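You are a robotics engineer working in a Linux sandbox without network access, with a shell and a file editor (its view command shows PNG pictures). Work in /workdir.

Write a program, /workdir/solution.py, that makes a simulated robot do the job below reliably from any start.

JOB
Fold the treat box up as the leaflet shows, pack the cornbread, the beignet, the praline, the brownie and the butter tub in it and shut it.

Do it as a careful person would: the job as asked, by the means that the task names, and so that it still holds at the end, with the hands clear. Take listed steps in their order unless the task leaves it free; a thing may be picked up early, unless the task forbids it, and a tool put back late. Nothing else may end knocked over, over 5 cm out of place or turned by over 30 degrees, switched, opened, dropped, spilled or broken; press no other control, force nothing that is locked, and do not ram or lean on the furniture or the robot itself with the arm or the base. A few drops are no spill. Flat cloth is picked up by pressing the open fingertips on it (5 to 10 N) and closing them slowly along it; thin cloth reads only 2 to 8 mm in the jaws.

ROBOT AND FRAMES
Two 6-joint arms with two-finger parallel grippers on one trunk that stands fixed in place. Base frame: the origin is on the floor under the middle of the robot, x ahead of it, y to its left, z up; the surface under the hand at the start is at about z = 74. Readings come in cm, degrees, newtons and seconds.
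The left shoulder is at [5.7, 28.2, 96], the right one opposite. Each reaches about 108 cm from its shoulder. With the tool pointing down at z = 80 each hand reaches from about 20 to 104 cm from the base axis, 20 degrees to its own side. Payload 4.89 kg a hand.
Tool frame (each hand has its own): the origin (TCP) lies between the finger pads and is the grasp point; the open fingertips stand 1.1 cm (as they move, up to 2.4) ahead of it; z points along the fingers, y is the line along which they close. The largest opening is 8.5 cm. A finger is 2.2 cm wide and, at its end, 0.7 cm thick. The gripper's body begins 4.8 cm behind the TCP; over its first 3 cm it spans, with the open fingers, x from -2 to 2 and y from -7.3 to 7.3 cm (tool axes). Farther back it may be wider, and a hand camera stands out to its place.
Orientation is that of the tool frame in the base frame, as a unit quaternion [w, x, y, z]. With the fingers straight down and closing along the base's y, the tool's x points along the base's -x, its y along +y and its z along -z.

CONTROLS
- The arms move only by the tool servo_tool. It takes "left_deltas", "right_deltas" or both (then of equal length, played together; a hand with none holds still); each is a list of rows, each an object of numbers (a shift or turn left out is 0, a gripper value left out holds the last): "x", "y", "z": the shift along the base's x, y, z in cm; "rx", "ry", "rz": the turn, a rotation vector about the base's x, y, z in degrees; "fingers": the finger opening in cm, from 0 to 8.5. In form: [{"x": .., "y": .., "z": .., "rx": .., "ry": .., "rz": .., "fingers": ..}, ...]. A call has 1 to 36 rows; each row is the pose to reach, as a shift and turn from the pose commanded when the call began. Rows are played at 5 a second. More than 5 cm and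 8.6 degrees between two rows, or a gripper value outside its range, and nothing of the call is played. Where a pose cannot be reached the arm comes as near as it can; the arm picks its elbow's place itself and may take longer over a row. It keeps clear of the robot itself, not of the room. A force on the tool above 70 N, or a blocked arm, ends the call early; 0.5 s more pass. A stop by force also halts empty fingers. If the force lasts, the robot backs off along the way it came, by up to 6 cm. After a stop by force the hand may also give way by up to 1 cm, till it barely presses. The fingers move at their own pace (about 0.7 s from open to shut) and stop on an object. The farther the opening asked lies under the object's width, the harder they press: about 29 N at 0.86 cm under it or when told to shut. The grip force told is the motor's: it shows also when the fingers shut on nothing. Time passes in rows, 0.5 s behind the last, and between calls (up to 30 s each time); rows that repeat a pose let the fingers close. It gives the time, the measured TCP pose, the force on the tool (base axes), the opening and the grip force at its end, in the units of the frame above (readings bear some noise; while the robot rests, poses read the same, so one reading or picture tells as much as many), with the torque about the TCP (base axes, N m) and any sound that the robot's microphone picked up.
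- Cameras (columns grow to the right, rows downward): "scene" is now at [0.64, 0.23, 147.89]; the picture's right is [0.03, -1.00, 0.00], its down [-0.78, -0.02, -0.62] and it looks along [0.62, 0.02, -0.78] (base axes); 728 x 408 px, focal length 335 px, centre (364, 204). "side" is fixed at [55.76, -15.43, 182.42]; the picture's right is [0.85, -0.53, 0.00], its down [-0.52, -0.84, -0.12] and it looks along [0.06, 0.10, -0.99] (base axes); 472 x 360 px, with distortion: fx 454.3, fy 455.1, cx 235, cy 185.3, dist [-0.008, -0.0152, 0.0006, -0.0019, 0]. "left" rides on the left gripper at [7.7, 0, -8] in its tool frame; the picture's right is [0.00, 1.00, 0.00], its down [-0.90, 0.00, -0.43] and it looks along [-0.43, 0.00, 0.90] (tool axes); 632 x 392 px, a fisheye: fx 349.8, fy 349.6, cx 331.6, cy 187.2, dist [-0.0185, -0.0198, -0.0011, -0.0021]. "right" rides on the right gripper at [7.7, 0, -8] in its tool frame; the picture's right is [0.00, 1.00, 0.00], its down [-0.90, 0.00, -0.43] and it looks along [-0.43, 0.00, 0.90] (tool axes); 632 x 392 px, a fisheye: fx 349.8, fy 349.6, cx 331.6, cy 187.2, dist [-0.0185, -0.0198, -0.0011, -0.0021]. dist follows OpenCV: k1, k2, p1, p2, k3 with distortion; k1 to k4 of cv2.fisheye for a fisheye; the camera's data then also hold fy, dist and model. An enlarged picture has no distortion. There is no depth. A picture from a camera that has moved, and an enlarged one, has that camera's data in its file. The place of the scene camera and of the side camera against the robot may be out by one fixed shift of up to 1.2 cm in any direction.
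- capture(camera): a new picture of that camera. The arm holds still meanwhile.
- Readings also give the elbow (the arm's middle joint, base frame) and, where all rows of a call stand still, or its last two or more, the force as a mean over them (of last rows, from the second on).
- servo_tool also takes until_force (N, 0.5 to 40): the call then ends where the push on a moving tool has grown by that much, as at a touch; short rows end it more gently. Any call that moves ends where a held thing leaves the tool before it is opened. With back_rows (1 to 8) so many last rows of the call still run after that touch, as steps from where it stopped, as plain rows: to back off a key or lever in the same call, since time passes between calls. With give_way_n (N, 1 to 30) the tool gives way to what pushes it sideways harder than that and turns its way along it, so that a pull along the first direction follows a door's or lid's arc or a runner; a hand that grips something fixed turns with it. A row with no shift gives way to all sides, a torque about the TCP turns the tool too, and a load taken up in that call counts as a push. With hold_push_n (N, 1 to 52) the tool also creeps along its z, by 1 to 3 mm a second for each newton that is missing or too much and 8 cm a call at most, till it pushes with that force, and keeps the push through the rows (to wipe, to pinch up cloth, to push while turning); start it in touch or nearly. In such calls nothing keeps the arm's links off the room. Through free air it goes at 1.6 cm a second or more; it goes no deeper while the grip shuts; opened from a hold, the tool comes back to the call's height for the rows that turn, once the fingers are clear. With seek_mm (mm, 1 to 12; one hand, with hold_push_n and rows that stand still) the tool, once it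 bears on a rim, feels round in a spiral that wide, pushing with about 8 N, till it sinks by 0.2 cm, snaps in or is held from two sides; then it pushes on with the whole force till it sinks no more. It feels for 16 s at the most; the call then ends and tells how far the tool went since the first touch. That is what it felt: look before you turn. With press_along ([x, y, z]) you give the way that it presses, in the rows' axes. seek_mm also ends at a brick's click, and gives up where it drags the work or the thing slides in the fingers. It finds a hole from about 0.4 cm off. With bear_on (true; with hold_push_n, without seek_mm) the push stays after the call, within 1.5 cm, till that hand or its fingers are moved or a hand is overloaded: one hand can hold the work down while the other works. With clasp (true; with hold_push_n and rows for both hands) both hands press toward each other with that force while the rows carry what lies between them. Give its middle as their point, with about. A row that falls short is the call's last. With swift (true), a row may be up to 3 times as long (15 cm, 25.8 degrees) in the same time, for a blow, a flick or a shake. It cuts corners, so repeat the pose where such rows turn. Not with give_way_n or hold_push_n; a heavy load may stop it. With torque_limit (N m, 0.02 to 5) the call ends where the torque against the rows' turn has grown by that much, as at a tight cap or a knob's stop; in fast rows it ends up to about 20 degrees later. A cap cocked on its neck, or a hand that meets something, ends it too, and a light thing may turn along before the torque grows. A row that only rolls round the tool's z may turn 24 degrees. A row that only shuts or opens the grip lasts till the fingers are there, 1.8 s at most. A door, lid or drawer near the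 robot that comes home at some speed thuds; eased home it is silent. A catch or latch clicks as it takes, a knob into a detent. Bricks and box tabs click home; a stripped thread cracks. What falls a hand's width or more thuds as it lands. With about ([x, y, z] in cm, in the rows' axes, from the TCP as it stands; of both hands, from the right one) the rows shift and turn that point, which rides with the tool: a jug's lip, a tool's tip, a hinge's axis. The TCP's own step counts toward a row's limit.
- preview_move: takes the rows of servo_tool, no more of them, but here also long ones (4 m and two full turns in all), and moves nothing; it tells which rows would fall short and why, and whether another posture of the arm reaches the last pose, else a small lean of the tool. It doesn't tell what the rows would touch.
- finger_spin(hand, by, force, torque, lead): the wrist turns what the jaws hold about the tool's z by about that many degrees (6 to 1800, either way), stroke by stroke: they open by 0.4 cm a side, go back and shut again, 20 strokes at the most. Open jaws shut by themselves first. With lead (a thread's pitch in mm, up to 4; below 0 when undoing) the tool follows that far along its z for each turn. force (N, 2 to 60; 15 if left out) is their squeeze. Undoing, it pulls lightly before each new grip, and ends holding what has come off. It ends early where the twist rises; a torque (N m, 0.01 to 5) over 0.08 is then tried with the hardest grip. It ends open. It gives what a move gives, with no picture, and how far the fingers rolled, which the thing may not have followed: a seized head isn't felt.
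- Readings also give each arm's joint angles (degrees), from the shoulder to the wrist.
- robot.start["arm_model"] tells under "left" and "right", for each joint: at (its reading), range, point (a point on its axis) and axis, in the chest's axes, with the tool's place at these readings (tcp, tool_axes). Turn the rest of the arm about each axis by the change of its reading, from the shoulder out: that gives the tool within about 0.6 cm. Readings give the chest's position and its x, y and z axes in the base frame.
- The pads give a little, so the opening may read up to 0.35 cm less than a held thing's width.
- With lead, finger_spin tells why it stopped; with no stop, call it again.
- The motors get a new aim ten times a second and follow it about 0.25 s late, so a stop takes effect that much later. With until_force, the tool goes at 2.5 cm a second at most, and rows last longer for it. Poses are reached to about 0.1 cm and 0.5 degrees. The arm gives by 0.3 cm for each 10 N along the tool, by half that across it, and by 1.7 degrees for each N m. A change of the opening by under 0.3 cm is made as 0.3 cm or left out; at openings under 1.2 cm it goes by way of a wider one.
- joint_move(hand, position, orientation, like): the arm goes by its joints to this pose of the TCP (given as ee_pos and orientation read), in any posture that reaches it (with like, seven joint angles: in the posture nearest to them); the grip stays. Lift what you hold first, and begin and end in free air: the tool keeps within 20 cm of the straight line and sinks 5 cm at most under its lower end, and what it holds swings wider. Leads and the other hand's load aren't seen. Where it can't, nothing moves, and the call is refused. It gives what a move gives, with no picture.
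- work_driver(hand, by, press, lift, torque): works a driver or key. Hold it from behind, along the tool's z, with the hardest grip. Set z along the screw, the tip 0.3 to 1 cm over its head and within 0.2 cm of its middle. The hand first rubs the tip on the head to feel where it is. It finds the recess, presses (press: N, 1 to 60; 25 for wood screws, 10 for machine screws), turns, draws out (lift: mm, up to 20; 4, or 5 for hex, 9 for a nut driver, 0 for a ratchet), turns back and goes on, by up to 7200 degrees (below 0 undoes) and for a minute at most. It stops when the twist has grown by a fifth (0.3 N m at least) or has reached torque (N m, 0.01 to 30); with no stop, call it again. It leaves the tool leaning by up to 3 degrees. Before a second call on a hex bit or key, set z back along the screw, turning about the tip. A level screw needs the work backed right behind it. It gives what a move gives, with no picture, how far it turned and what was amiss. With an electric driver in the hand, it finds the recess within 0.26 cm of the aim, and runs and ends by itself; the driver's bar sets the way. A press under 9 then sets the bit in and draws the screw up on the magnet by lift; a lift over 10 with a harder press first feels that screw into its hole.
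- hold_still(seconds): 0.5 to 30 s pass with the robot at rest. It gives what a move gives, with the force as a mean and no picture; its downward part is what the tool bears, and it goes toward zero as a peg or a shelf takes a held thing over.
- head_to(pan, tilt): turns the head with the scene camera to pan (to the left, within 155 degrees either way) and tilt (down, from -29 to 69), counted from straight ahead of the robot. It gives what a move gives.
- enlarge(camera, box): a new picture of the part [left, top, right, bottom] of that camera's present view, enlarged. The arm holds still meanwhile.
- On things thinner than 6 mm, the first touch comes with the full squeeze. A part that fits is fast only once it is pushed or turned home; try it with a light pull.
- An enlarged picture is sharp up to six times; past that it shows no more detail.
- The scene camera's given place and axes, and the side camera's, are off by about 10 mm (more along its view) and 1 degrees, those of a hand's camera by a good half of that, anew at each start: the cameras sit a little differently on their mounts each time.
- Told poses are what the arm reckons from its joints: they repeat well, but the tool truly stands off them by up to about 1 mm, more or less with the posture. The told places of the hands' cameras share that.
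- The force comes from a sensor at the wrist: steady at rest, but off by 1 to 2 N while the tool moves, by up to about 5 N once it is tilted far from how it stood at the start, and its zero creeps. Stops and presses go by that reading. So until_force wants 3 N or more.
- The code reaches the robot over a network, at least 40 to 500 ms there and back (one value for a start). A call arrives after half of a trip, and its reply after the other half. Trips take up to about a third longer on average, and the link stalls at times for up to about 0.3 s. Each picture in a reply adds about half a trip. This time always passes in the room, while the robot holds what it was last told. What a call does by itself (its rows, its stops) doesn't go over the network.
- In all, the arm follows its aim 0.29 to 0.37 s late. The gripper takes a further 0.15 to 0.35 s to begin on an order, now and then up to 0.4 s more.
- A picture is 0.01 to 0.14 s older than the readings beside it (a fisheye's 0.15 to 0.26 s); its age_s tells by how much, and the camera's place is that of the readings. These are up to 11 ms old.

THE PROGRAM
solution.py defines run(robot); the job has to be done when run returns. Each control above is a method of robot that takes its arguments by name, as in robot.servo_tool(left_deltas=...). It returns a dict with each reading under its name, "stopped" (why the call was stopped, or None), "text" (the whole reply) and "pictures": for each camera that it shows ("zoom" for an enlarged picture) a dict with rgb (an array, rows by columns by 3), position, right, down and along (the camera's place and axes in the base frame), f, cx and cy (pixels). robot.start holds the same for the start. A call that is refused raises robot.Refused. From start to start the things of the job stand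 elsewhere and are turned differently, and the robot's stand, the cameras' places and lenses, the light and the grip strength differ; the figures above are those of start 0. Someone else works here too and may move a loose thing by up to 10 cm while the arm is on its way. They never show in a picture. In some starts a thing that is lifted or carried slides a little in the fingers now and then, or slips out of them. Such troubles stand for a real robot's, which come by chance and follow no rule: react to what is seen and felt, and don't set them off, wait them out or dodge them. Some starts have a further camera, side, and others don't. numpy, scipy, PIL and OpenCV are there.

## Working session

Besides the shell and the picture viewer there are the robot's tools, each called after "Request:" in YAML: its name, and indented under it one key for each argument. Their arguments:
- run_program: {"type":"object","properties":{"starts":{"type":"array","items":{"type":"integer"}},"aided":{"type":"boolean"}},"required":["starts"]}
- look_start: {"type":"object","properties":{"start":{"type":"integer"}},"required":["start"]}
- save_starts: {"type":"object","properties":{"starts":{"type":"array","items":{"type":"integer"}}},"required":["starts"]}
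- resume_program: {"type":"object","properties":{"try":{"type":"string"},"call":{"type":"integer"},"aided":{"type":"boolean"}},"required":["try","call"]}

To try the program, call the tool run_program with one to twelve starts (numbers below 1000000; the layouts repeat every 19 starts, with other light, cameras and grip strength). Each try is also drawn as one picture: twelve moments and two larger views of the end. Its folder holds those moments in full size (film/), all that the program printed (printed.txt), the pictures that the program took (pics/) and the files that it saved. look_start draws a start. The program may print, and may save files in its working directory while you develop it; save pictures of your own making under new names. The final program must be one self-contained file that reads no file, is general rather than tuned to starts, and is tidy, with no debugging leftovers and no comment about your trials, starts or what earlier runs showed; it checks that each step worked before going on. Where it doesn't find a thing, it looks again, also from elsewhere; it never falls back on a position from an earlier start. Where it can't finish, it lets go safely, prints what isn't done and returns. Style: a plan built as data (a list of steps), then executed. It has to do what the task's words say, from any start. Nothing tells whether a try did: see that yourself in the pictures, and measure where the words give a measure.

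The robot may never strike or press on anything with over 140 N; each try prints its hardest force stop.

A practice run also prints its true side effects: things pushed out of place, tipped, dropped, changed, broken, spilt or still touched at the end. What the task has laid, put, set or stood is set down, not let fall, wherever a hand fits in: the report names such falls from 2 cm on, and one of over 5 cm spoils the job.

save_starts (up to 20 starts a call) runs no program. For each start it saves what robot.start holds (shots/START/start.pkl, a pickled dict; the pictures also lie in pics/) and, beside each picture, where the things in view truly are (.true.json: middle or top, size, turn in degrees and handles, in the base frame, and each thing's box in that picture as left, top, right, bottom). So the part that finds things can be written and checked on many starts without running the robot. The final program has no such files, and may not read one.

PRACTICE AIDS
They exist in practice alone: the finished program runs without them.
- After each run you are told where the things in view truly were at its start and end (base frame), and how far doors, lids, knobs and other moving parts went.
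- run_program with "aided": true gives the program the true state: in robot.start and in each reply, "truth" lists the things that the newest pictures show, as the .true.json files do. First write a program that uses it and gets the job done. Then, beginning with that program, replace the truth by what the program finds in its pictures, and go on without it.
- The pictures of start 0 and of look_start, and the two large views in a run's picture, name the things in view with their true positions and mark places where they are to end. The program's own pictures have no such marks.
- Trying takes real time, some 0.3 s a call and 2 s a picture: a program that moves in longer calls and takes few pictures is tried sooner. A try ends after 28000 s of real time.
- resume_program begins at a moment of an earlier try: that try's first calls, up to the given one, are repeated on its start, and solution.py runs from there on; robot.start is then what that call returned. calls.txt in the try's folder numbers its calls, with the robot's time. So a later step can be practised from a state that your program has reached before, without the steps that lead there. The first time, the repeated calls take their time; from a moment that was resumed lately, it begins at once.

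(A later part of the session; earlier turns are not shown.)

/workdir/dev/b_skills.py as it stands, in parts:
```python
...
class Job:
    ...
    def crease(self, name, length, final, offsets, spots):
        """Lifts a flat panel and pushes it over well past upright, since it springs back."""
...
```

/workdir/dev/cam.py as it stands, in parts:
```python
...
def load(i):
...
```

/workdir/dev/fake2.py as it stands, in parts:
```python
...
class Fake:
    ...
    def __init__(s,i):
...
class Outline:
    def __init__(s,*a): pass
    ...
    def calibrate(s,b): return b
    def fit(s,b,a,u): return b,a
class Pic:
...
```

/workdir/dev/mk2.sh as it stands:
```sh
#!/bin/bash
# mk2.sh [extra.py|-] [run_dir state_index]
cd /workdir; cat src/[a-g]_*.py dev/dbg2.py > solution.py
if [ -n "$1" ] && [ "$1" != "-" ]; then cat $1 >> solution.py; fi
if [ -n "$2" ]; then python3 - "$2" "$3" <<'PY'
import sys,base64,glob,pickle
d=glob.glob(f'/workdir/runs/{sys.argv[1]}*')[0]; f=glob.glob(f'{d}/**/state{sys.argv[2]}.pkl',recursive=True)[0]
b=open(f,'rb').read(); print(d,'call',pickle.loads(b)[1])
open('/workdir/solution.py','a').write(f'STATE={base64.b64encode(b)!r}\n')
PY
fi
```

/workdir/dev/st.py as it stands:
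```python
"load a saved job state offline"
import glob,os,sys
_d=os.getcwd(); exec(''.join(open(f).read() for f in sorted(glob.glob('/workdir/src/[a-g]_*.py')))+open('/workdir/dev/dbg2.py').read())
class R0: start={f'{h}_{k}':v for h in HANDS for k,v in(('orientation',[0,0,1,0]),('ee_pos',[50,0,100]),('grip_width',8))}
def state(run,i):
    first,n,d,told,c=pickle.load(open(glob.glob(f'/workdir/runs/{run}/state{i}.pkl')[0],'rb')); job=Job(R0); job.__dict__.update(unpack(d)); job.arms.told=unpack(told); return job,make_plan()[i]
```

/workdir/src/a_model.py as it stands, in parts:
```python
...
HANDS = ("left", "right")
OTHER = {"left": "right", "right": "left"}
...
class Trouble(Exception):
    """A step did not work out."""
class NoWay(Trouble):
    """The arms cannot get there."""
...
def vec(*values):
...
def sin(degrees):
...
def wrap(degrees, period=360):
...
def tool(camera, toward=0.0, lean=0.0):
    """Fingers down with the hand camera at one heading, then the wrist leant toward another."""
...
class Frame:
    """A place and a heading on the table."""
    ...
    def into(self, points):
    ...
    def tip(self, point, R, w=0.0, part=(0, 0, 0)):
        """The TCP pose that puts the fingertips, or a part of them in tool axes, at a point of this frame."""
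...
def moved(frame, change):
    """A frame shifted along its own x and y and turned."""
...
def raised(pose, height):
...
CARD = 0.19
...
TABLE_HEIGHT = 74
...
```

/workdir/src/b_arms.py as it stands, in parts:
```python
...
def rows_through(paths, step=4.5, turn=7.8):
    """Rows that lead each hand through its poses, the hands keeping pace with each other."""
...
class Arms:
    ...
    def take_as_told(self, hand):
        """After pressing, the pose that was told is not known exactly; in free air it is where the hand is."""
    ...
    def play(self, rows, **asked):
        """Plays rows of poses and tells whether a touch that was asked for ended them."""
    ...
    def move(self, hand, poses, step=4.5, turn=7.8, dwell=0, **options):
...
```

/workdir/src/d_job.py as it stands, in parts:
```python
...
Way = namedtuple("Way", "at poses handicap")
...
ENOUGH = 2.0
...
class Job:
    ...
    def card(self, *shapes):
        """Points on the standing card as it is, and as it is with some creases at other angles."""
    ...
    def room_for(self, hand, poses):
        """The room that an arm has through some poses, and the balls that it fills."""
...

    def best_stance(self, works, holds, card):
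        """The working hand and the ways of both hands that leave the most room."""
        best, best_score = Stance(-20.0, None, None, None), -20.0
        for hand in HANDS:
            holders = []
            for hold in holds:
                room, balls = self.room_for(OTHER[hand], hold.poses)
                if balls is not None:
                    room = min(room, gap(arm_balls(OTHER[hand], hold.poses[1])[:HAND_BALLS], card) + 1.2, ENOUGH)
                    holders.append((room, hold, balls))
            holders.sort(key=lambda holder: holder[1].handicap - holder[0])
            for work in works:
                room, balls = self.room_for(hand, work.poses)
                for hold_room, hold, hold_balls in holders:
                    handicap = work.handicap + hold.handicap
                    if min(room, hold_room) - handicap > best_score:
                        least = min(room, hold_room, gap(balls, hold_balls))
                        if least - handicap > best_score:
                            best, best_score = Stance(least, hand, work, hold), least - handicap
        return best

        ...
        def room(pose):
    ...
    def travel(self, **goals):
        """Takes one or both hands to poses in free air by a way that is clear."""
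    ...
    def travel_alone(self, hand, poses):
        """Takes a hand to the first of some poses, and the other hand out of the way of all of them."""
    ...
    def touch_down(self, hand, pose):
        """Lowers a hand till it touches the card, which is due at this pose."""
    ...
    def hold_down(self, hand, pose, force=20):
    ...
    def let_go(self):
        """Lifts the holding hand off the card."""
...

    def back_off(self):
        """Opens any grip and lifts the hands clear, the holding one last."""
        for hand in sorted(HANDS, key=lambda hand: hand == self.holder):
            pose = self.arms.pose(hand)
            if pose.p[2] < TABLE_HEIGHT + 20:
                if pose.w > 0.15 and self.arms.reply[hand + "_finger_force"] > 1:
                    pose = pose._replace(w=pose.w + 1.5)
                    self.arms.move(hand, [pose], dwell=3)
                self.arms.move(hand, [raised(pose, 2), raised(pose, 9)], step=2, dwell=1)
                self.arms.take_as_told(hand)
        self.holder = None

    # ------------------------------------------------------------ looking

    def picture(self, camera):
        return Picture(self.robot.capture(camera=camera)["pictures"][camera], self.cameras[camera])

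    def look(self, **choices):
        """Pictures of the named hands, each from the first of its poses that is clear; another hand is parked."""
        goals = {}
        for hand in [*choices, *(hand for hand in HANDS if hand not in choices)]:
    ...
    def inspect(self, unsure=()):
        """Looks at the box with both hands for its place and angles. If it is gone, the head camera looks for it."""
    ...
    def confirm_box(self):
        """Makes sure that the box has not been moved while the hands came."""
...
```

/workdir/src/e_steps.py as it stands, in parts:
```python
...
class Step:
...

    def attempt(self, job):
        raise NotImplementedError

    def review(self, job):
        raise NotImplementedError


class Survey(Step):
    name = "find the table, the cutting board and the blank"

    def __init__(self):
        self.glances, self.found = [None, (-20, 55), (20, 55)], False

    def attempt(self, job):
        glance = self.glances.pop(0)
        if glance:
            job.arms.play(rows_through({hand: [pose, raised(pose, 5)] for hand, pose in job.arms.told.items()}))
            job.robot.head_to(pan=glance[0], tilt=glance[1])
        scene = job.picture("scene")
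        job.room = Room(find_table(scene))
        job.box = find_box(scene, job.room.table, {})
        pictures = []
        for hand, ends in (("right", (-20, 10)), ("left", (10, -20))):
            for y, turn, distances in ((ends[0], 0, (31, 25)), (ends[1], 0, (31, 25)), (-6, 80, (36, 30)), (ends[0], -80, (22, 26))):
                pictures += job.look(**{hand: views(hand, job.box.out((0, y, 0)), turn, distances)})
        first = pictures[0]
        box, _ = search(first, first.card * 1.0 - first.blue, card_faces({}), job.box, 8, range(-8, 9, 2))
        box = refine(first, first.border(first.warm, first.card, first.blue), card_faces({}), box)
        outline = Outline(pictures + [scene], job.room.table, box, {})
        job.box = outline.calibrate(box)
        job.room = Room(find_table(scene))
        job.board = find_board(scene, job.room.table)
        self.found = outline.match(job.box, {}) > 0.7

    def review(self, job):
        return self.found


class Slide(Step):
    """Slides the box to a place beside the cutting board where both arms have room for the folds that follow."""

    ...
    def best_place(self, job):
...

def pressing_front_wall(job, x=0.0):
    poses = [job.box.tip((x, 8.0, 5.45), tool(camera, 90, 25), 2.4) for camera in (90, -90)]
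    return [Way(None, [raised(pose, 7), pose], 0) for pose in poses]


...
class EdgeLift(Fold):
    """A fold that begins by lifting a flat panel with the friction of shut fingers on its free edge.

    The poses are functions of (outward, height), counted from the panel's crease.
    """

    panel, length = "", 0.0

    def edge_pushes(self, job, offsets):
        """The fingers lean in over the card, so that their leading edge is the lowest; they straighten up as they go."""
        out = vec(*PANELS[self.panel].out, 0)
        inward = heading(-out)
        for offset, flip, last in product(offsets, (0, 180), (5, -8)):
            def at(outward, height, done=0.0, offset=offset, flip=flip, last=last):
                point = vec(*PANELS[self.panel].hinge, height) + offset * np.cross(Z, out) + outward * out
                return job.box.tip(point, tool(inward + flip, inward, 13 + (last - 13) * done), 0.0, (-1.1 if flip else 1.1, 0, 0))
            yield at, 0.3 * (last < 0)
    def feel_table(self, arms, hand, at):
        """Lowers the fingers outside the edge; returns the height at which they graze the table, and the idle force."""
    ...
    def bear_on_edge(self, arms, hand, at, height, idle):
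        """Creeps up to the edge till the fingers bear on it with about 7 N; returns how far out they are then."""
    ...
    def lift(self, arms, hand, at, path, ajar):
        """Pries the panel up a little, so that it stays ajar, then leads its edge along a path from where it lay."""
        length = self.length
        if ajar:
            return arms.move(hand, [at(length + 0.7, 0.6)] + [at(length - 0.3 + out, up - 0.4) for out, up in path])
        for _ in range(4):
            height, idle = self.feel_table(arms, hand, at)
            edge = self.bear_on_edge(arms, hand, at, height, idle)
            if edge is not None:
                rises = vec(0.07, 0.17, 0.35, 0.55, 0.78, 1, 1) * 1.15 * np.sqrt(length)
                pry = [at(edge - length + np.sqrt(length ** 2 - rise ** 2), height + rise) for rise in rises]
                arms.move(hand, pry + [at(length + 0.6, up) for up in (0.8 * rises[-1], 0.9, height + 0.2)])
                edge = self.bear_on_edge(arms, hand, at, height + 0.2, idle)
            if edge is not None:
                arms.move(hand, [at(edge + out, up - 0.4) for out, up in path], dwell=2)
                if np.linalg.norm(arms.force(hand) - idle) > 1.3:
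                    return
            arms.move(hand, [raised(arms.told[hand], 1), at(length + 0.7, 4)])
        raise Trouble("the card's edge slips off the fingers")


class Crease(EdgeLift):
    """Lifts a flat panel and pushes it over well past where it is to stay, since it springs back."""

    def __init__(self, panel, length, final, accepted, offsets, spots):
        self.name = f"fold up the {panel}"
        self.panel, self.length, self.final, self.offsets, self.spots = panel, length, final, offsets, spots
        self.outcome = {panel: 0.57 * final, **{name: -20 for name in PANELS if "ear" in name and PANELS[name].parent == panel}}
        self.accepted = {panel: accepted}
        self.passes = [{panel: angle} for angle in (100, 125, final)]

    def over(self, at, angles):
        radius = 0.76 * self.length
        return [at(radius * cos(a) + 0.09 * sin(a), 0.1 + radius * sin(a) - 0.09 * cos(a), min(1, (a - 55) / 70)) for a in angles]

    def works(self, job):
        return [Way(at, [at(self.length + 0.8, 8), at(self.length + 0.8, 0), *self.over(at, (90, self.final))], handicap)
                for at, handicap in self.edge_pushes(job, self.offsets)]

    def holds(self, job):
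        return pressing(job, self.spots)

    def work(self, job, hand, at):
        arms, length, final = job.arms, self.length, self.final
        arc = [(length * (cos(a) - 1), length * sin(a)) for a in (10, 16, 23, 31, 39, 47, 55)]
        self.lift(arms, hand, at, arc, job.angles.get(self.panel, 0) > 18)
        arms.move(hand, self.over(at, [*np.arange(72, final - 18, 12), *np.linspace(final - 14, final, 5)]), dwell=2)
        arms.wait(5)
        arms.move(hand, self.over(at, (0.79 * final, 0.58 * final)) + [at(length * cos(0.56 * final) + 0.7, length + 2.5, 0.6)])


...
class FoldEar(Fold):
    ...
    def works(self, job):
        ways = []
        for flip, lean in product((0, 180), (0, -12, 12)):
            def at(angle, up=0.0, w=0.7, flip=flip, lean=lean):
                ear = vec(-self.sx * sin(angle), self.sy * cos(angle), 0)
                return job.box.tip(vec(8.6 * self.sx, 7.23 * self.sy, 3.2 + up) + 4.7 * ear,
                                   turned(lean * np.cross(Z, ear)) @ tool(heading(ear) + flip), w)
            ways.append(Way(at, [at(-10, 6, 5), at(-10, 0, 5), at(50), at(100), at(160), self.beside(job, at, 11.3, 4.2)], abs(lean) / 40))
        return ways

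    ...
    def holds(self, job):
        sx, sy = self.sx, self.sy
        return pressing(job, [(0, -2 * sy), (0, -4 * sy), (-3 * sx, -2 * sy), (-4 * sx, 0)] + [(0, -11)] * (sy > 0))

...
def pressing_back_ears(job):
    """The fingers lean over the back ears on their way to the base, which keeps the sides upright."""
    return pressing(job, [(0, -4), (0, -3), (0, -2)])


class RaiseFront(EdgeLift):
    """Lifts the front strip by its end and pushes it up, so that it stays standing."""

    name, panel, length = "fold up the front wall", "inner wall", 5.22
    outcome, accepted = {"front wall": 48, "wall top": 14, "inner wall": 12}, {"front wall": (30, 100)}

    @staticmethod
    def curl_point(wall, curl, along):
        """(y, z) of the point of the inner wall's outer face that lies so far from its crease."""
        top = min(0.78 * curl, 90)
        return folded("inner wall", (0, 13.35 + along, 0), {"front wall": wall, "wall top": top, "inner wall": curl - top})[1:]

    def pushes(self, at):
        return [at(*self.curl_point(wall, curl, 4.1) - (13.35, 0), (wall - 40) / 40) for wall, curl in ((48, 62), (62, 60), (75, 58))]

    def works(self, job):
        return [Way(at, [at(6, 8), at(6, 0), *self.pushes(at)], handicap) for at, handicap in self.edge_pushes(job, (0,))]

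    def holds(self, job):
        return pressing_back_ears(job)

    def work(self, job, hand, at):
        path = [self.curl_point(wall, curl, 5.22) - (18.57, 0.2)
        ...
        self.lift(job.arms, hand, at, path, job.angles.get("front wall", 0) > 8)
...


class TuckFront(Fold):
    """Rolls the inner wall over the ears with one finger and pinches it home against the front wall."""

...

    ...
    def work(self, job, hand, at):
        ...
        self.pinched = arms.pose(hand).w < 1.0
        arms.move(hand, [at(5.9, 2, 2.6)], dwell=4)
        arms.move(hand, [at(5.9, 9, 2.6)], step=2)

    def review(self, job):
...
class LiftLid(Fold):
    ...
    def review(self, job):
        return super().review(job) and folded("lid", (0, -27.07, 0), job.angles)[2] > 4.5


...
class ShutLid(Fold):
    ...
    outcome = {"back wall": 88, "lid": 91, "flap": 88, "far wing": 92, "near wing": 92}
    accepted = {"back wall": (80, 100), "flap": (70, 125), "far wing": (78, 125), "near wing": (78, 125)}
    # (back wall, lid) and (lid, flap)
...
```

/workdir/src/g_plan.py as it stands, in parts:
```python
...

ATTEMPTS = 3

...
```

View /tmp/a.png

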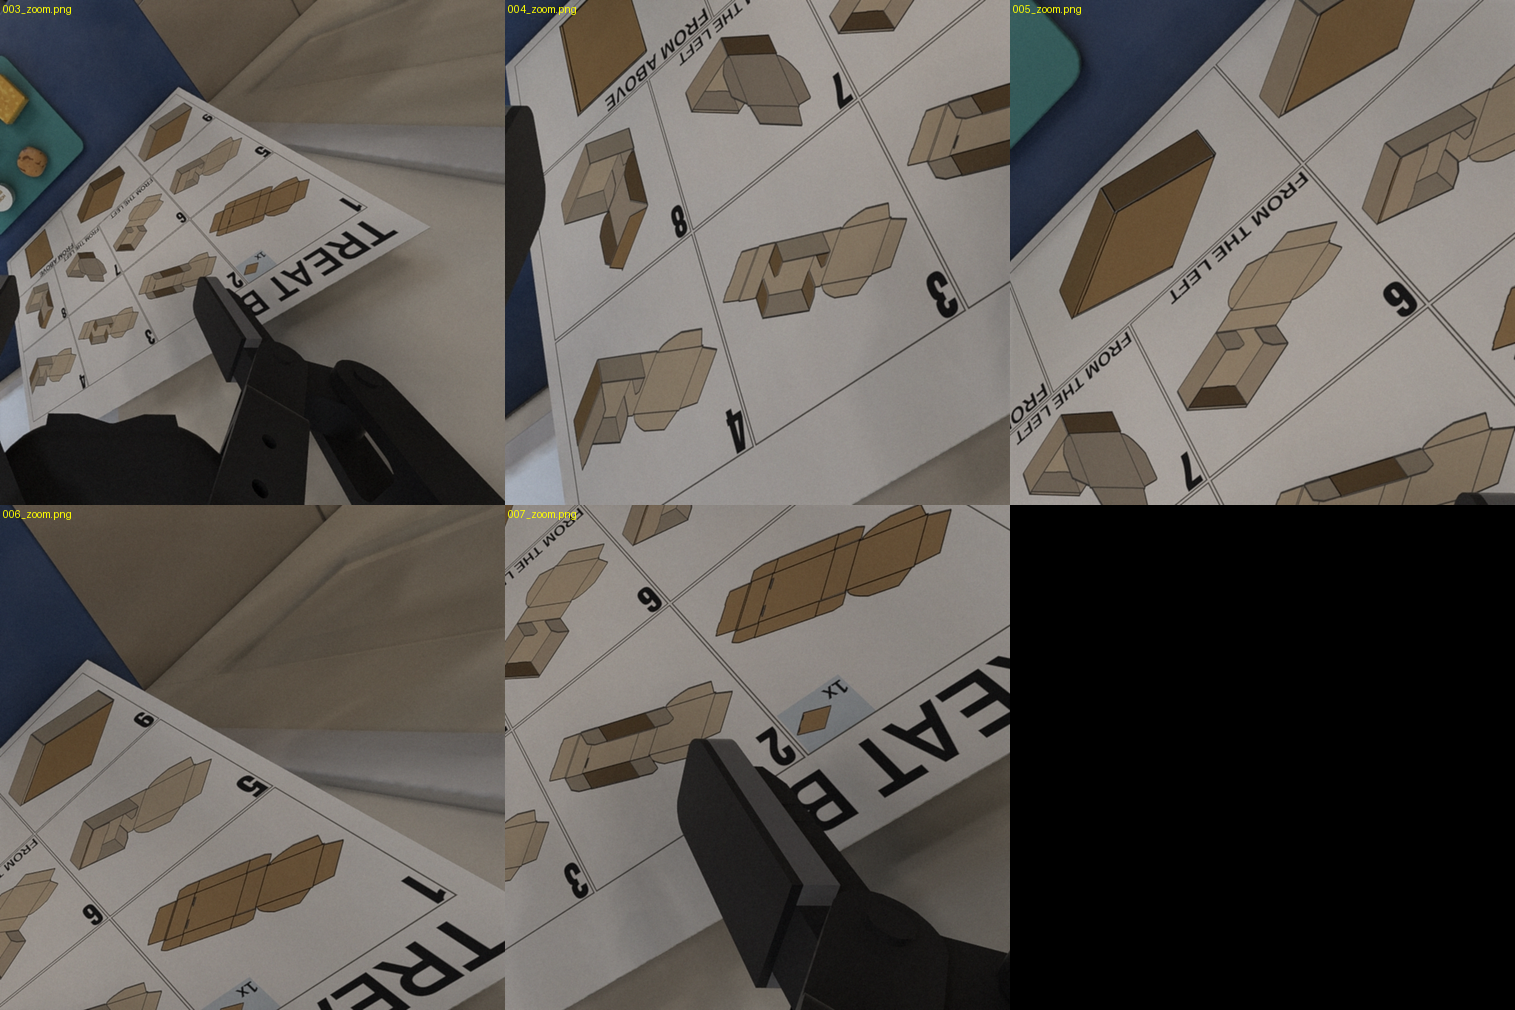

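```bash
cd /workdir; cat > /tmp/l.py <<'E'
exec(open('/workdir/dev/st.py').read())
L=pickle.load(open('/workdir/dev/layouts.pkl','rb'))
for i in range(19):
    t,b,c=[Frame(*L[i][k]) for k in('table','box','board')]
    print(i,'table',t.origin[:2].round(0),round(t.yaw),'box',t.into(b.origin)[:2].round(1),round(wrap(b.yaw-t.yaw)),'board',t.into(c.origin)[:2].round(1),round(wrap(c.yaw-t.yaw,180)))
E
python3 /tmp/l.py; cat runs/048_start3/printed.txt | head -60
```

```text
0 table [36.  8.] 45 box [ 14.5 -43.5] -32 board [ 9.8 -5.9] -1
1 table [21. 20.] 2 box [ 15.6 -41.1] 26 board [10. -9.] 2
2 table [20. 10.] 0 box [ 11.6 -40.8] 3 board [11.  -4.9] 2
3 table [20. 20.] 0 box [ 19.4 -42.2] -5 board [11.4 -3.3] -4
4 table [25. 14.] 1 box [ 20.9 -40.3] -12 board [10.2 -2.7] -1
5 table [50. 20.] 0 box [ 19.  -43.6] -2 board [11.1 -7.1] 0
6 table [26. 16.] -1 box [ 13.  -41.5] 19 board [10.8 -2.8] 3
7 table [25. 16.] 0 box [ 21.3 -40.5] -17 board [10.8 -1.9] 2
8 table [20. 26.] 0 box [ 15.8 -41.1] 15 board [11.2 -0.6] 3
9 table [30. 24.] 0 box [ 20.1 -41.3] -15 board [6.6 0.4] -1
10 table [20. 16.] 0 box [ 18.1 -44.8] -22 board [10.7 -8. ] -2
11 table [20. 19.] 1 box [ 19.7 -41.3] 10 board [11.2 -7.9] 0
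12 table [20. 22.] -2 box [ 20.6 -45.3] -2 board [11.1 -8.2] 4
13 table [26. 16.] 0 box [ 16.8 -40.6] -8 board [10.   3.3] 0
14 table [25. 26.] 0 box [ 15.5 -43.3] -29 board [11.6 -7.8] -2
15 table [20. 20.] 0 box [ 20.7 -44.5] 27 board [12.4 -6. ] 0
16 table [20. 20.] 0 box [ 22.4 -42.2] -23 board [10.6 -6.7] 3
17 table [25. 25.] -1 box [ 17.3 -46.1] -4 board [11.3 -1.7] 2
18 table [21. 22.] -1 box [ 20.  -44.4] -25 board [10.4 -9.3] 3
0 find the table, the cutting board  #0 t0
   survey [ 0.07 -0.04]-0.4 m1.00 box [ 19.78 -41.9 ] -6 board [ 0.43 -0.26]-0.4
1 slide the blank to where both hand #25 t46
   goal [ 15.5 -40.7] -10
   ! 31 ['stopped in row 3 (left hand): the held thing left the tool; the commanded pose is now the ']
   saw [0.04 0.  ]+0.2 m1.00/868
2 fold up the far side #36 t83
   saw [ 0.05 -0.01]-0.3 m1.00/976 fs92/92 ffe-29/-30 fbe-29/-30
3 fold up the near side #58 t133
   saw [0.04 0.07]+0.1 m1.00/946 ns90/91 nfe-26 nbe-26/-26
4 fold in the near back ear #83 t190
   ! 92 ['left hand out of reach, approached as far as the arm can: row 3 (row 3: the arm would meet the other arm; shor']
  a move ended early (out of reach)
   ! 93 ['left hand out of reach, approached as far as the arm can: row 5 (row 5: the arm would meet the other arm; shor']
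  the hands could not back off: a move ended early (out of reach)
   ! 94 ['right hand out of reach, approached as far as the arm can: row 3 (row 3: the arm would meet the other arm; sho']
  a move ended early (out of reach)
   ! 95 ['left hand out of reach, approached as far as the arm can: row 4 (row 4: the arm would meet the other arm; shor']
  the hands could not back off: a move ended early (out of reach)
   ! 103 ['left hand out of reach, approached as far as the arm can: row 36 (row 36: the arm would meet the other arm; sh']
  a move ended early (out of reach)
   ! 104 ['left hand out of reach, approached as far as the arm can: row 1 (row 1: the arm would meet the other arm; shor']
  the hands could not back off: a move ended early (out of reach)
   saw [-0.03 -0.05]+0.2 m0.99/1024 ns83/82 nbe-26/84
   saw [ 0.   -0.03]+0.3 m1.00/1016 ns92/92 nbe88/103
5 fold in the far back ear #129 t326
   saw [-0.06 -0.07]+0.3 m1.00/935 fs91/91 fbe88/91 nbe88/103
6 fold in the near front ear #148 t376
   saw [-0.04 -0.05]+0.1 m0.99/865 ns90 nfe88/92 nbe88/103
7 fold in the far front ear #166 t425
   saw [-0.05 -0.08]+0.2 m0.99/812 fs91/92 ffe88/91 nbe88/103
8 fold up the front wall #185 t478
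   stance 0.4 left cam90 lean13@-90 hold [ 0. -4.] cam-30 lean12@-30
   saw [-0.04 -0.13]-0.6 m0.99/818 fw44/42 wt14/14 iw4/8 nbe88/103
9 roll the inner wall over the ears #212 t539
   ! 221 ['stopped in row 5 (left hand): the held thing left the tool; the commanded pose is now the ']
   ! 224 ['stopped in row 3 (left hand): the held thing left the tool; the commanded pose is now the ']
   saw [-0.02 -0.12]-0.3 m0.99/731 fw89/90 wt96/73 iw91/106 nbe93/103
10 press the tabs home #236 t594
   saw [-0.01 -0.14]-0.3 m1.00/731 wt96/73 iw90/106 nbe93/102
   saw [-0.04 -0.15]-0.5 m1.00/728 wt96/73 iw91/105 nbe93/102
   ! 268 ['stopped in row 4 (left hand): the held thing left the tool; the commanded pose is now the ']
   saw [ 0.   -0.08]-0.5 m1.00/738 wt96/74 iw90/104 nbe94/102
GAVE UP
```

```bash
cd /workdir; cp -r src /workdir/dev/src_v1; python3 - <<'E'
import re
p='src/e_steps.py'; s=open(p).read()

old=s[s.index("    def attempt(self, job):\n        self.goal = self.goal or self.best_place(job)"):s.index("def pressing_front_wall")]
new='''    def attempt(self, job):
        self.goal = self.goal or self.best_place(job)
        self.slide(job)

    def review(self, job):
        job.inspect()
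        return bool(self.goal) and np.linalg.norm(job.box.origin - self.goal.origin) < 1.5 and abs(wrap(job.box.yaw - self.goal.yaw)) < 4


def pressing(box, spots):
    """Ways to press two fingertips side by side on the flat card at one of these spots."""
    ways = []
    for spot, toward, (lean, flip) in product(spots, range(0, 360, 30), ((12, 0), (25, 0), (25, 180), (38, 180))):
        def at(frame, point=(*spot, CARD + 1.1 * sin(lean)), R=tool(toward + flip, toward, lean)):
            return frame.tip(point, R, 2.4)
        ways.append(Way(at, [raised(at(box), 7), at(box)], 0))
    return ways


class SlideBlank(Slide):
    """Both hands press on the blank, far apart, so that it turns with them."""

    name, beside = "slide the blank to where both hands reach it", 22.5

    def slide(self, job):
        arms = job.arms
        ends = [[way._replace(poses=way.poses + [way.at(self.goal)]) for way in pressing(job.box, spots)]
                for spots in ([(0, 10), (0, 4)], [(0, -20), (0, -15)])]
        stance = job.best_stance(*ends, job.card())
        if stance.room < -0.5:
            raise NoWay("no room for both hands")
        ways = {stance.hand: stance.work, OTHER[stance.hand]: stance.hold}
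        job.travel(**{hand: way.poses[0] for hand, way in ways.items()})
        for hand, way in ways.items():
            job.touch_down(hand, way.poses[1])
        job.confirm_box()
        push = dict(hold_push_n=10, press_along=[0, 0, -1])
        arms.play({hand: [arms.told[hand]] * 3 for hand in HANDS}, **push)
        change = vec(*job.box.into(self.goal.origin)[:2], wrap(self.goal.yaw - job.box.yaw))
        paths = {hand: [raised(way.at(moved(job.box, f * change)), (arms.told[hand].p - way.poses[1].p)[2])
                        for f in np.linspace(0, 1, 5)] for hand, way in ways.items()}
        arms.play(rows_through(paths, step=0.8, turn=2.5), **push)
        job.box = self.goal
        job.back_off()


class SlideTray(Slide):
    """One hand takes the tray by its front wall."""

    name, beside = "slide the tray up to the cutting board", 12

    def slide(self, job):
        hand, way = job.best_hand(gripping_front_wall(job.box, self.goal))
        job.travel_alone(hand, way.poses)
        job.confirm_box()
        job.arms.move(hand, [way.at(job.box), way.at(job.box, w=0.0)], step=2, dwell=4)
        job.arms.move(hand, [way.at(self.goal, w=0.0)], step=1.5, turn=4, dwell=1)
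        job.box = self.goal
        job.arms.move(hand, [way.at(job.box)], dwell=4)
        job.arms.move(hand, [way.at(job.box, 9.6)], step=2)


def gripping_front_wall(*frames):
    ways = []
    for lean, camera in product((0, 15, -15), (0, 180)):
        def at(frame, z=2.6, w=2.6, R=tool(camera, 180, lean)):
            return frame.tip((0, 7.22, z), R, w)
        ways.append(Way(at, [at(frame, z) for frame in frames for z in (9.6, 2.6)], abs(lean) / 40))
    return ways


'''
s=s.replace(old,new)
s=s.replace('''def pressing_front_wall(job, x=0.0):
    poses = [job.box.tip((x, 8.0, 5.45), tool(camera, 90, 25), 2.4) for camera in (90, -90)]
    return [Way(None, [raised(pose, 7), pose], 0) for pose in poses]
''','''def pressing_front_wall(job, point=(0, 8.0, 5.45), lean=25):
    poses = [job.box.tip(point, tool(camera, 90, lean), 2.4) for camera in (90, -90)]
    return [Way(None, [raised(pose, 7), pose], 0) for pose in poses]
''')
s=s.replace("return pressing(job, self.spots)","return pressing(job.box, self.spots)").replace("return pressing(job, [(0, -2 * sy)","return pressing(job.box, [(0, -2 * sy)").replace("return pressing(job, [(0, -4), ","return pressing(job.box, [(0, -4), ")

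old=s[s.index("        for _ in range(4):\n            height, idle"):s.index("class Crease")]
new='''        for _ in range(4):
            height, idle = self.feel_table(arms, hand, at)
            edge = self.bear_on_edge(arms, hand, at, height, idle)
            if edge:
                rises = vec(0.07, 0.17, 0.35, 0.55, 0.78, 1, 1) * 1.15 * np.sqrt(length)
                pry = [at(edge - length + np.sqrt(length ** 2 - rise ** 2), height + rise) for rise in rises]
                arms.move(hand, pry + [at(length + 0.6, up) for up in (0.8 * rises[-1], 0.9, height + 0.2)])
                edge = self.bear_on_edge(arms, hand, at, height + 0.2, idle)
            arms.move(hand, [at((edge or length - 0.3) + out, up - 0.4) for out, up in path], dwell=2)
            if np.linalg.norm(arms.force(hand) - idle) > self.resists:
                return
            arms.move(hand, [raised(arms.told[hand], 1), at(length + 0.7, 4)])
        raise Trouble("the card's edge slips off the fingers")


'''
s=s.replace(old,new)
s=s.replace('''    The poses are functions of (outward, height), counted from the panel's crease.
    """

    panel, length = "", 0.0
''','''    The poses are functions of (outward, height), counted from the panel's crease.
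    The lifted panel resists with at least so many newtons.
    """

    panel, length, resists = "", 0.0, 1.3
''')
s=s.replace('''name, panel, length = "fold up the front wall", "inner wall", 5.22''','''name, panel, length, resists = "fold up the front wall", "inner wall", 5.22, 0.0''')
s=s.replace('''            ways.append(Way(at, [at(-10, 6, 5), at(-10, 0, 5), at(50), at(100), at(160), self.beside(job, at, 11.3, 4.2)], abs(lean) / 40))
''','''            poses = [at(-10, 6, 5), at(-10, 0, 5), *map(at, range(10, 161, 25)), self.beside(job, at, 11.3, 4.2)]
            ways.append(Way(at, poses, abs(lean) / 40))
''')
s=s.replace('''        arms.move(hand, [at(5.9, 2, 2.6)], dwell=4)
        arms.move(hand, [at(5.9, 9, 2.6)], step=2)
''','''        if self.pinched:
            arms.move(hand, [at(7.22, 1.2, 0)], step=0.3, dwell=1)
            arms.move(hand, [at(6.42, 1.2, 1.6)], dwell=4)
        arms.move(hand, [at(5.9, 2, 2.6)], dwell=4)
        arms.move(hand, [at(5.9, 9, 2.6)], step=2)
''')
s=s.replace('"""Rolls the inner wall over the ears with one finger and pinches it home against the front wall."""','"""Rolls the inner wall over the ears with one finger, pinches it against the front wall and draws it down."""')
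old=s[s.index("    def __init__(self):\n        self.presses"):s.index("    def review(self, job):\n        job.inspect()\n        return job.arms.clicks")]
new='''    def __init__(self):
        self.pressed = False

    def draw_down(self, job):
        """Draws the inner wall down and outward by friction, which brings the tabs over their slots."""
        hand, way = job.best_hand(gripping_front_wall(job.box))
        job.travel_alone(hand, way.poses)
        for _ in range(2):
            job.arms.move(hand, [way.at(job.box, 2.4, w) for w in (2.6, 0.0)], step=2, dwell=4)
            job.arms.move(hand, [way.at(job.box, 1.5, 0.0)], step=0.3, dwell=1)
            job.arms.move(hand, [way.at(job.box, 1.5, 1.6)], dwell=4)
        job.arms.move(hand, [way.at(job.box, 9.6)], step=2)

    def attempt(self, job):
        if self.pressed:
            self.draw_down(job)
        for x in (0, 4.7, -4.7) if self.pressed else (0,):
            if job.arms.clicks < 2:
                hand, way = job.best_hand(pressing_front_wall(job, (x, 7.2, 5.65), 8))
                job.travel_alone(hand, way.poses)
                job.hold_down(hand, way.poses[1], 12)
                for force in (16, 20, 25):
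                    if job.arms.clicks < 2:
                        job.arms.move(hand, [job.arms.told[hand]], dwell=5, hold_push_n=force, press_along=[0, 0, -1])
                job.let_go()
        self.pressed = True

'''
s=s.replace(old,new)
s=s.replace("job.angles)[2] > 4.5","job.angles)[2] > 2.8")
s=s.replace('''"far wing": (78, 125), "near wing": (78, 125)}''','''"far wing": (70, 125), "near wing": (70, 125)}''')
open(p,'w').write(s)

p='src/d_job.py'; s=open(p).read()
s=s.replace('''    def best_stance(self, works, holds, card):''','''    def best_hand(self, ways):
        """The hand, and the way for it, that leave the most room."""
        def score(choice):
            return min(self.room_for(choice[0], choice[1].poses)[0], 2 * ENOUGH) - choice[1].handicap

        choice = max(product(HANDS, ways), key=score)
        if score(choice) < -1:
            raise NoWay("no hand reaches the box")
        return choice

    def best_stance(self, works, holds, card):''')
old=s[s.index("    def back_off(self):"):s.index("    # ------------------------------------------------------------ looking")]
new='''    def back_off(self):
        """Opens any grip and lifts the hands that are low."""
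        arms, self.holder = self.arms, None
        low = {hand: arms.pose(hand) for hand in HANDS if arms.pose(hand).p[2] < TABLE_HEIGHT + 20}
        for hand, pose in low.items():
            if pose.w > 0.15 and arms.reply[hand + "_finger_force"] > 1:
                low[hand] = pose._replace(w=min(pose.w + 1.5, 8.5))
                arms.move(hand, [low[hand]], dwell=3)
        if low:
            arms.play({hand: [raised(pose, up) for up in (1, 2, 4, 6, 8, 8)] for hand, pose in low.items()})
        for hand in low:
            arms.take_as_told(hand)

'''
s=s.replace(old,new)
open(p,'w').write(s)
p='src/g_plan.py'; s=open(p).read()
s=s.replace("ATTEMPTS = 3","ATTEMPTS = 4"); open(p,'w').write(s)
E
dev/mk2.sh; export OMP_NUM_THREADS=1; time python3 dev/fake2.py "range(19)"
```

```text
multiprocessing.pool.RemoteTraceback: 
"""
Traceback (most recent call last):
  File "/workdir/dev/fake2.py", line 54, in one
    with contextlib.redirect_stdout(b): run(Fake(i))
                                        ~~~^^^^^^^^^
  File "<string>", line 1669, in run
  File "<string>", line 1572, in carry_out
  File "<string>", line 1559, in survives
  File "<string>", line 1039, in review
  File "<string>", line 1039, in <genexpr>
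KeyError: 'far wing'
"""

The above exception was the direct cause of the following exception:

Traceback (most recent call last):
  File "/workdir/dev/fake2.py", line 64, in <module>
    for r in p.imap(one,eval(sys.argv[1])): print(r,flush=True)
             ~~~~~~^^^^^^^^^^^^^^^^^^^^^^^
KeyError: 'far wing'

real	0m35.954s
user	1m9.664s
sys	0m0.906s
```

```bash
cd /workdir; sed -i 's/def fit(s,b,a,u): return b,a/def fit(s,b,a,u): return b,{**dict.fromkeys(u,0),**a}/' dev/fake2.py; export OMP_NUM_THREADS=1; time python3 dev/fake2.py "range(19)" | cut -c1-600
```

```text
L0 cpu38 calls165 1:goal [ 17. -41.79] -10 | 2:stance 0.4 right cam-180 lean13@-180 hold [-2. 4.] cam90 lean25@90 | 5:stance -0.1 right cam-80 lean0@-180 hold [-3. 2.] cam150 lean25@150 | 7:stance 0.0 left cam80 lean0@-180 hold [ -0. -11.] cam30 lean38@-150 | 8:stance 1.0 left cam90 lean13@-90 hold [-0. -2.] cam-120 lean25@-120 | 11:goal [ 16.5 -32.49] -20 | 12:stance -1.2 right cam-180 lean13@-180 hold [ -2. -17.] cam90 lean25@90 | 12:no room for both hands | 12:stance -1.2 right cam-180 lean13@-180 hold [ -2. -17.] cam90 lean25@90 | 12:no room for both hands | 12:stance -1.2 right cam-180 le
L1 cpu18 calls311 1:goal [ 17. -43.75] 0 | 11:goal [ 17. -34.45] -10 | 21:hover ? left score0.9 turn90 lean0 open6.3 | 22:ALL DONE t800
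L2 cpu45 calls311 1:goal [ 19. -39.65] 0 | 4:stance 0.0 left cam80 lean0@-180 hold [4. 0.] cam180 lean38@-0 | 5:stance 0.5 left cam-80 lean12@100 hold [-3. 2.] cam120 lean25@120 | 7:stance 0.5 left cam80 lean12@-100 hold [-3. -2.] cam-90 lean25@-90 | 8:stance 0.6 left cam90 lean13@-90 hold [ 0. -2.] cam-90 lean25@-90 | 11:goal [ 19. -29.15] 0 | 12:stance 0.8 left cam180 lean13@-180 hold [ -2. -23.] cam-90 lean25@-90 | 13:stance 0.9 left cam180 lean13@-0 hold [ 2. -17.] cam-30 lean25@-30 | 21:hover ? right score0.9 turn105 lean0 open6.3 | 22:ALL DONE t814
L3 cpu24 calls312 1:goal [ 15.5 -40.7] -10 | 11:goal [ 17. -29.] 0 | 21:hover ? right score0.9 turn105 lean0 open6.3 | 22:ALL DONE t829
L4 cpu24 calls313 1:goal [ 15.5 -40.7] -10 | 11:goal [ 17. -30.2] -10 | 21:hover ? right score0.9 turn105 lean0 open6.3 | 22:ALL DONE t826
L5 cpu12 calls310 1:goal [ 17. -41.6] 0 | 11:goal [ 17. -31.1] 0 | 21:hover ? right score0.9 turn105 lean0 open6.3 | 22:ALL DONE t801
L6 cpu25 calls313 1:goal [ 15.5 -40.7] -10 | 11:goal [ 17. -30.2] -10 | 21:hover ? left score0.9 turn270 lean0 open6.3 | 22:ALL DONE t813
L7 cpu26 calls313 1:goal [ 15.5 -40.7] -10 | 11:goal [ 17. -30.2] -10 | 21:hover ? right score0.9 turn105 lean0 open6.3 | 22:ALL DONE t817
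L8 cpu25 calls310 1:goal [ 15.5 -40.7] -10 | 11:goal [ 17. -29.] 0 | 21:hover ? right score0.9 turn120 lean0 open6.3 | 22:ALL DONE t810
L9 cpu26 calls311 1:goal [ 15.5 -40.7] -10 | 11:goal [ 17. -29.] 0 | 21:hover ? right score0.9 turn105 lean0 open6.3 | 22:ALL DONE t821
L10 cpu46 calls311 1:goal [ 19. -42.83] 0 | 4:stance 0.1 left cam80 lean0@-180 hold [4. 0.] cam180 lean38@-0 | 5:stance 0.5 left cam-80 lean12@100 hold [-3. 2.] cam150 lean25@150 | 7:stance 0.5 left cam80 lean12@-100 hold [-3. -2.] cam-90 lean25@-90 | 11:goal [ 17. -32.33] 0 | 12:stance 0.8 left cam180 lean13@-180 hold [ -2. -23.] cam-90 lean25@-90 | 21:hover ? left score0.9 turn105 lean0 open6.3 | 22:ALL DONE t814
L11 cpu25 calls312 1:goal [ 17. -42.37] 0 | 11:goal [ 19. -38.07] -10 | 13:stance 0.9 left cam180 lean13@-0 hold [ 2. -17.] cam30 lean25@30 | 21:hover ? right score0.9 turn105 lean0 open6.3 | 22:ALL DONE t820
L12 cpu42 calls311 1:goal [ 16.5 -45.66] -20 | 4:stance 0.9 left cam80 lean12@80 hold [0. 4.] cam-150 lean25@30 | 11:goal [ 19. -32.76] 0 | 21:hover ? right score0.9 turn105 lean0 open6.3 | 22:ALL DONE t807
L13 cpu26 calls312 1:goal [ 15.5 -40.7] -10 | 11:goal [ 17. -30.2] -10 | 21:hover ? right score0.9 turn105 lean0 open6.3 | 22:ALL DONE t821
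L14 cpu15 calls311 1:goal [ 17. -42.63] 0 | 11:goal [ 17. -32.13] 0 | 21:hover ? right score0.9 turn105 lean0 open6.3 | 22:ALL DONE t816
L15 cpu14 calls312 1:goal [ 17. -40.5] 0 | 11:goal [ 17. -30.] 0 | 21:hover ? right score0.9 turn105 lean0 open6.3 | 22:ALL DONE t807
L16 cpu24 calls311 1:goal [ 17. -41.62] 0 | 11:goal [ 19. -31.12] 0 | 12:stance 0.9 right cam180 lean13@-180 hold [ -2. -17.] cam90 lean25@90 | 21:hover ? right score0.9 turn105 lean0 open6.3 | 22:ALL DONE t824
L17 cpu25 calls311 1:goal [ 15.5 -40.7] -10 | 11:goal [ 17. -29.] 0 | 21:hover ? right score0.9 turn105 lean0 open6.3 | 22:ALL DONE t825
L18 cpu25 calls311 1:goal [ 17. -45.47] -10 | 11:goal [ 17. -38.77] 0 | 12:stance 0.8 left cam180 lean13@-180 hold [ -2. -23.] cam-90 lean25@-90 | 21:hover ? left score0.9 turn105 lean0 open6.3 | 22:ALL DONE t814
real	4m20.785s
user	8m19.637s
sys	0m1.106s
```

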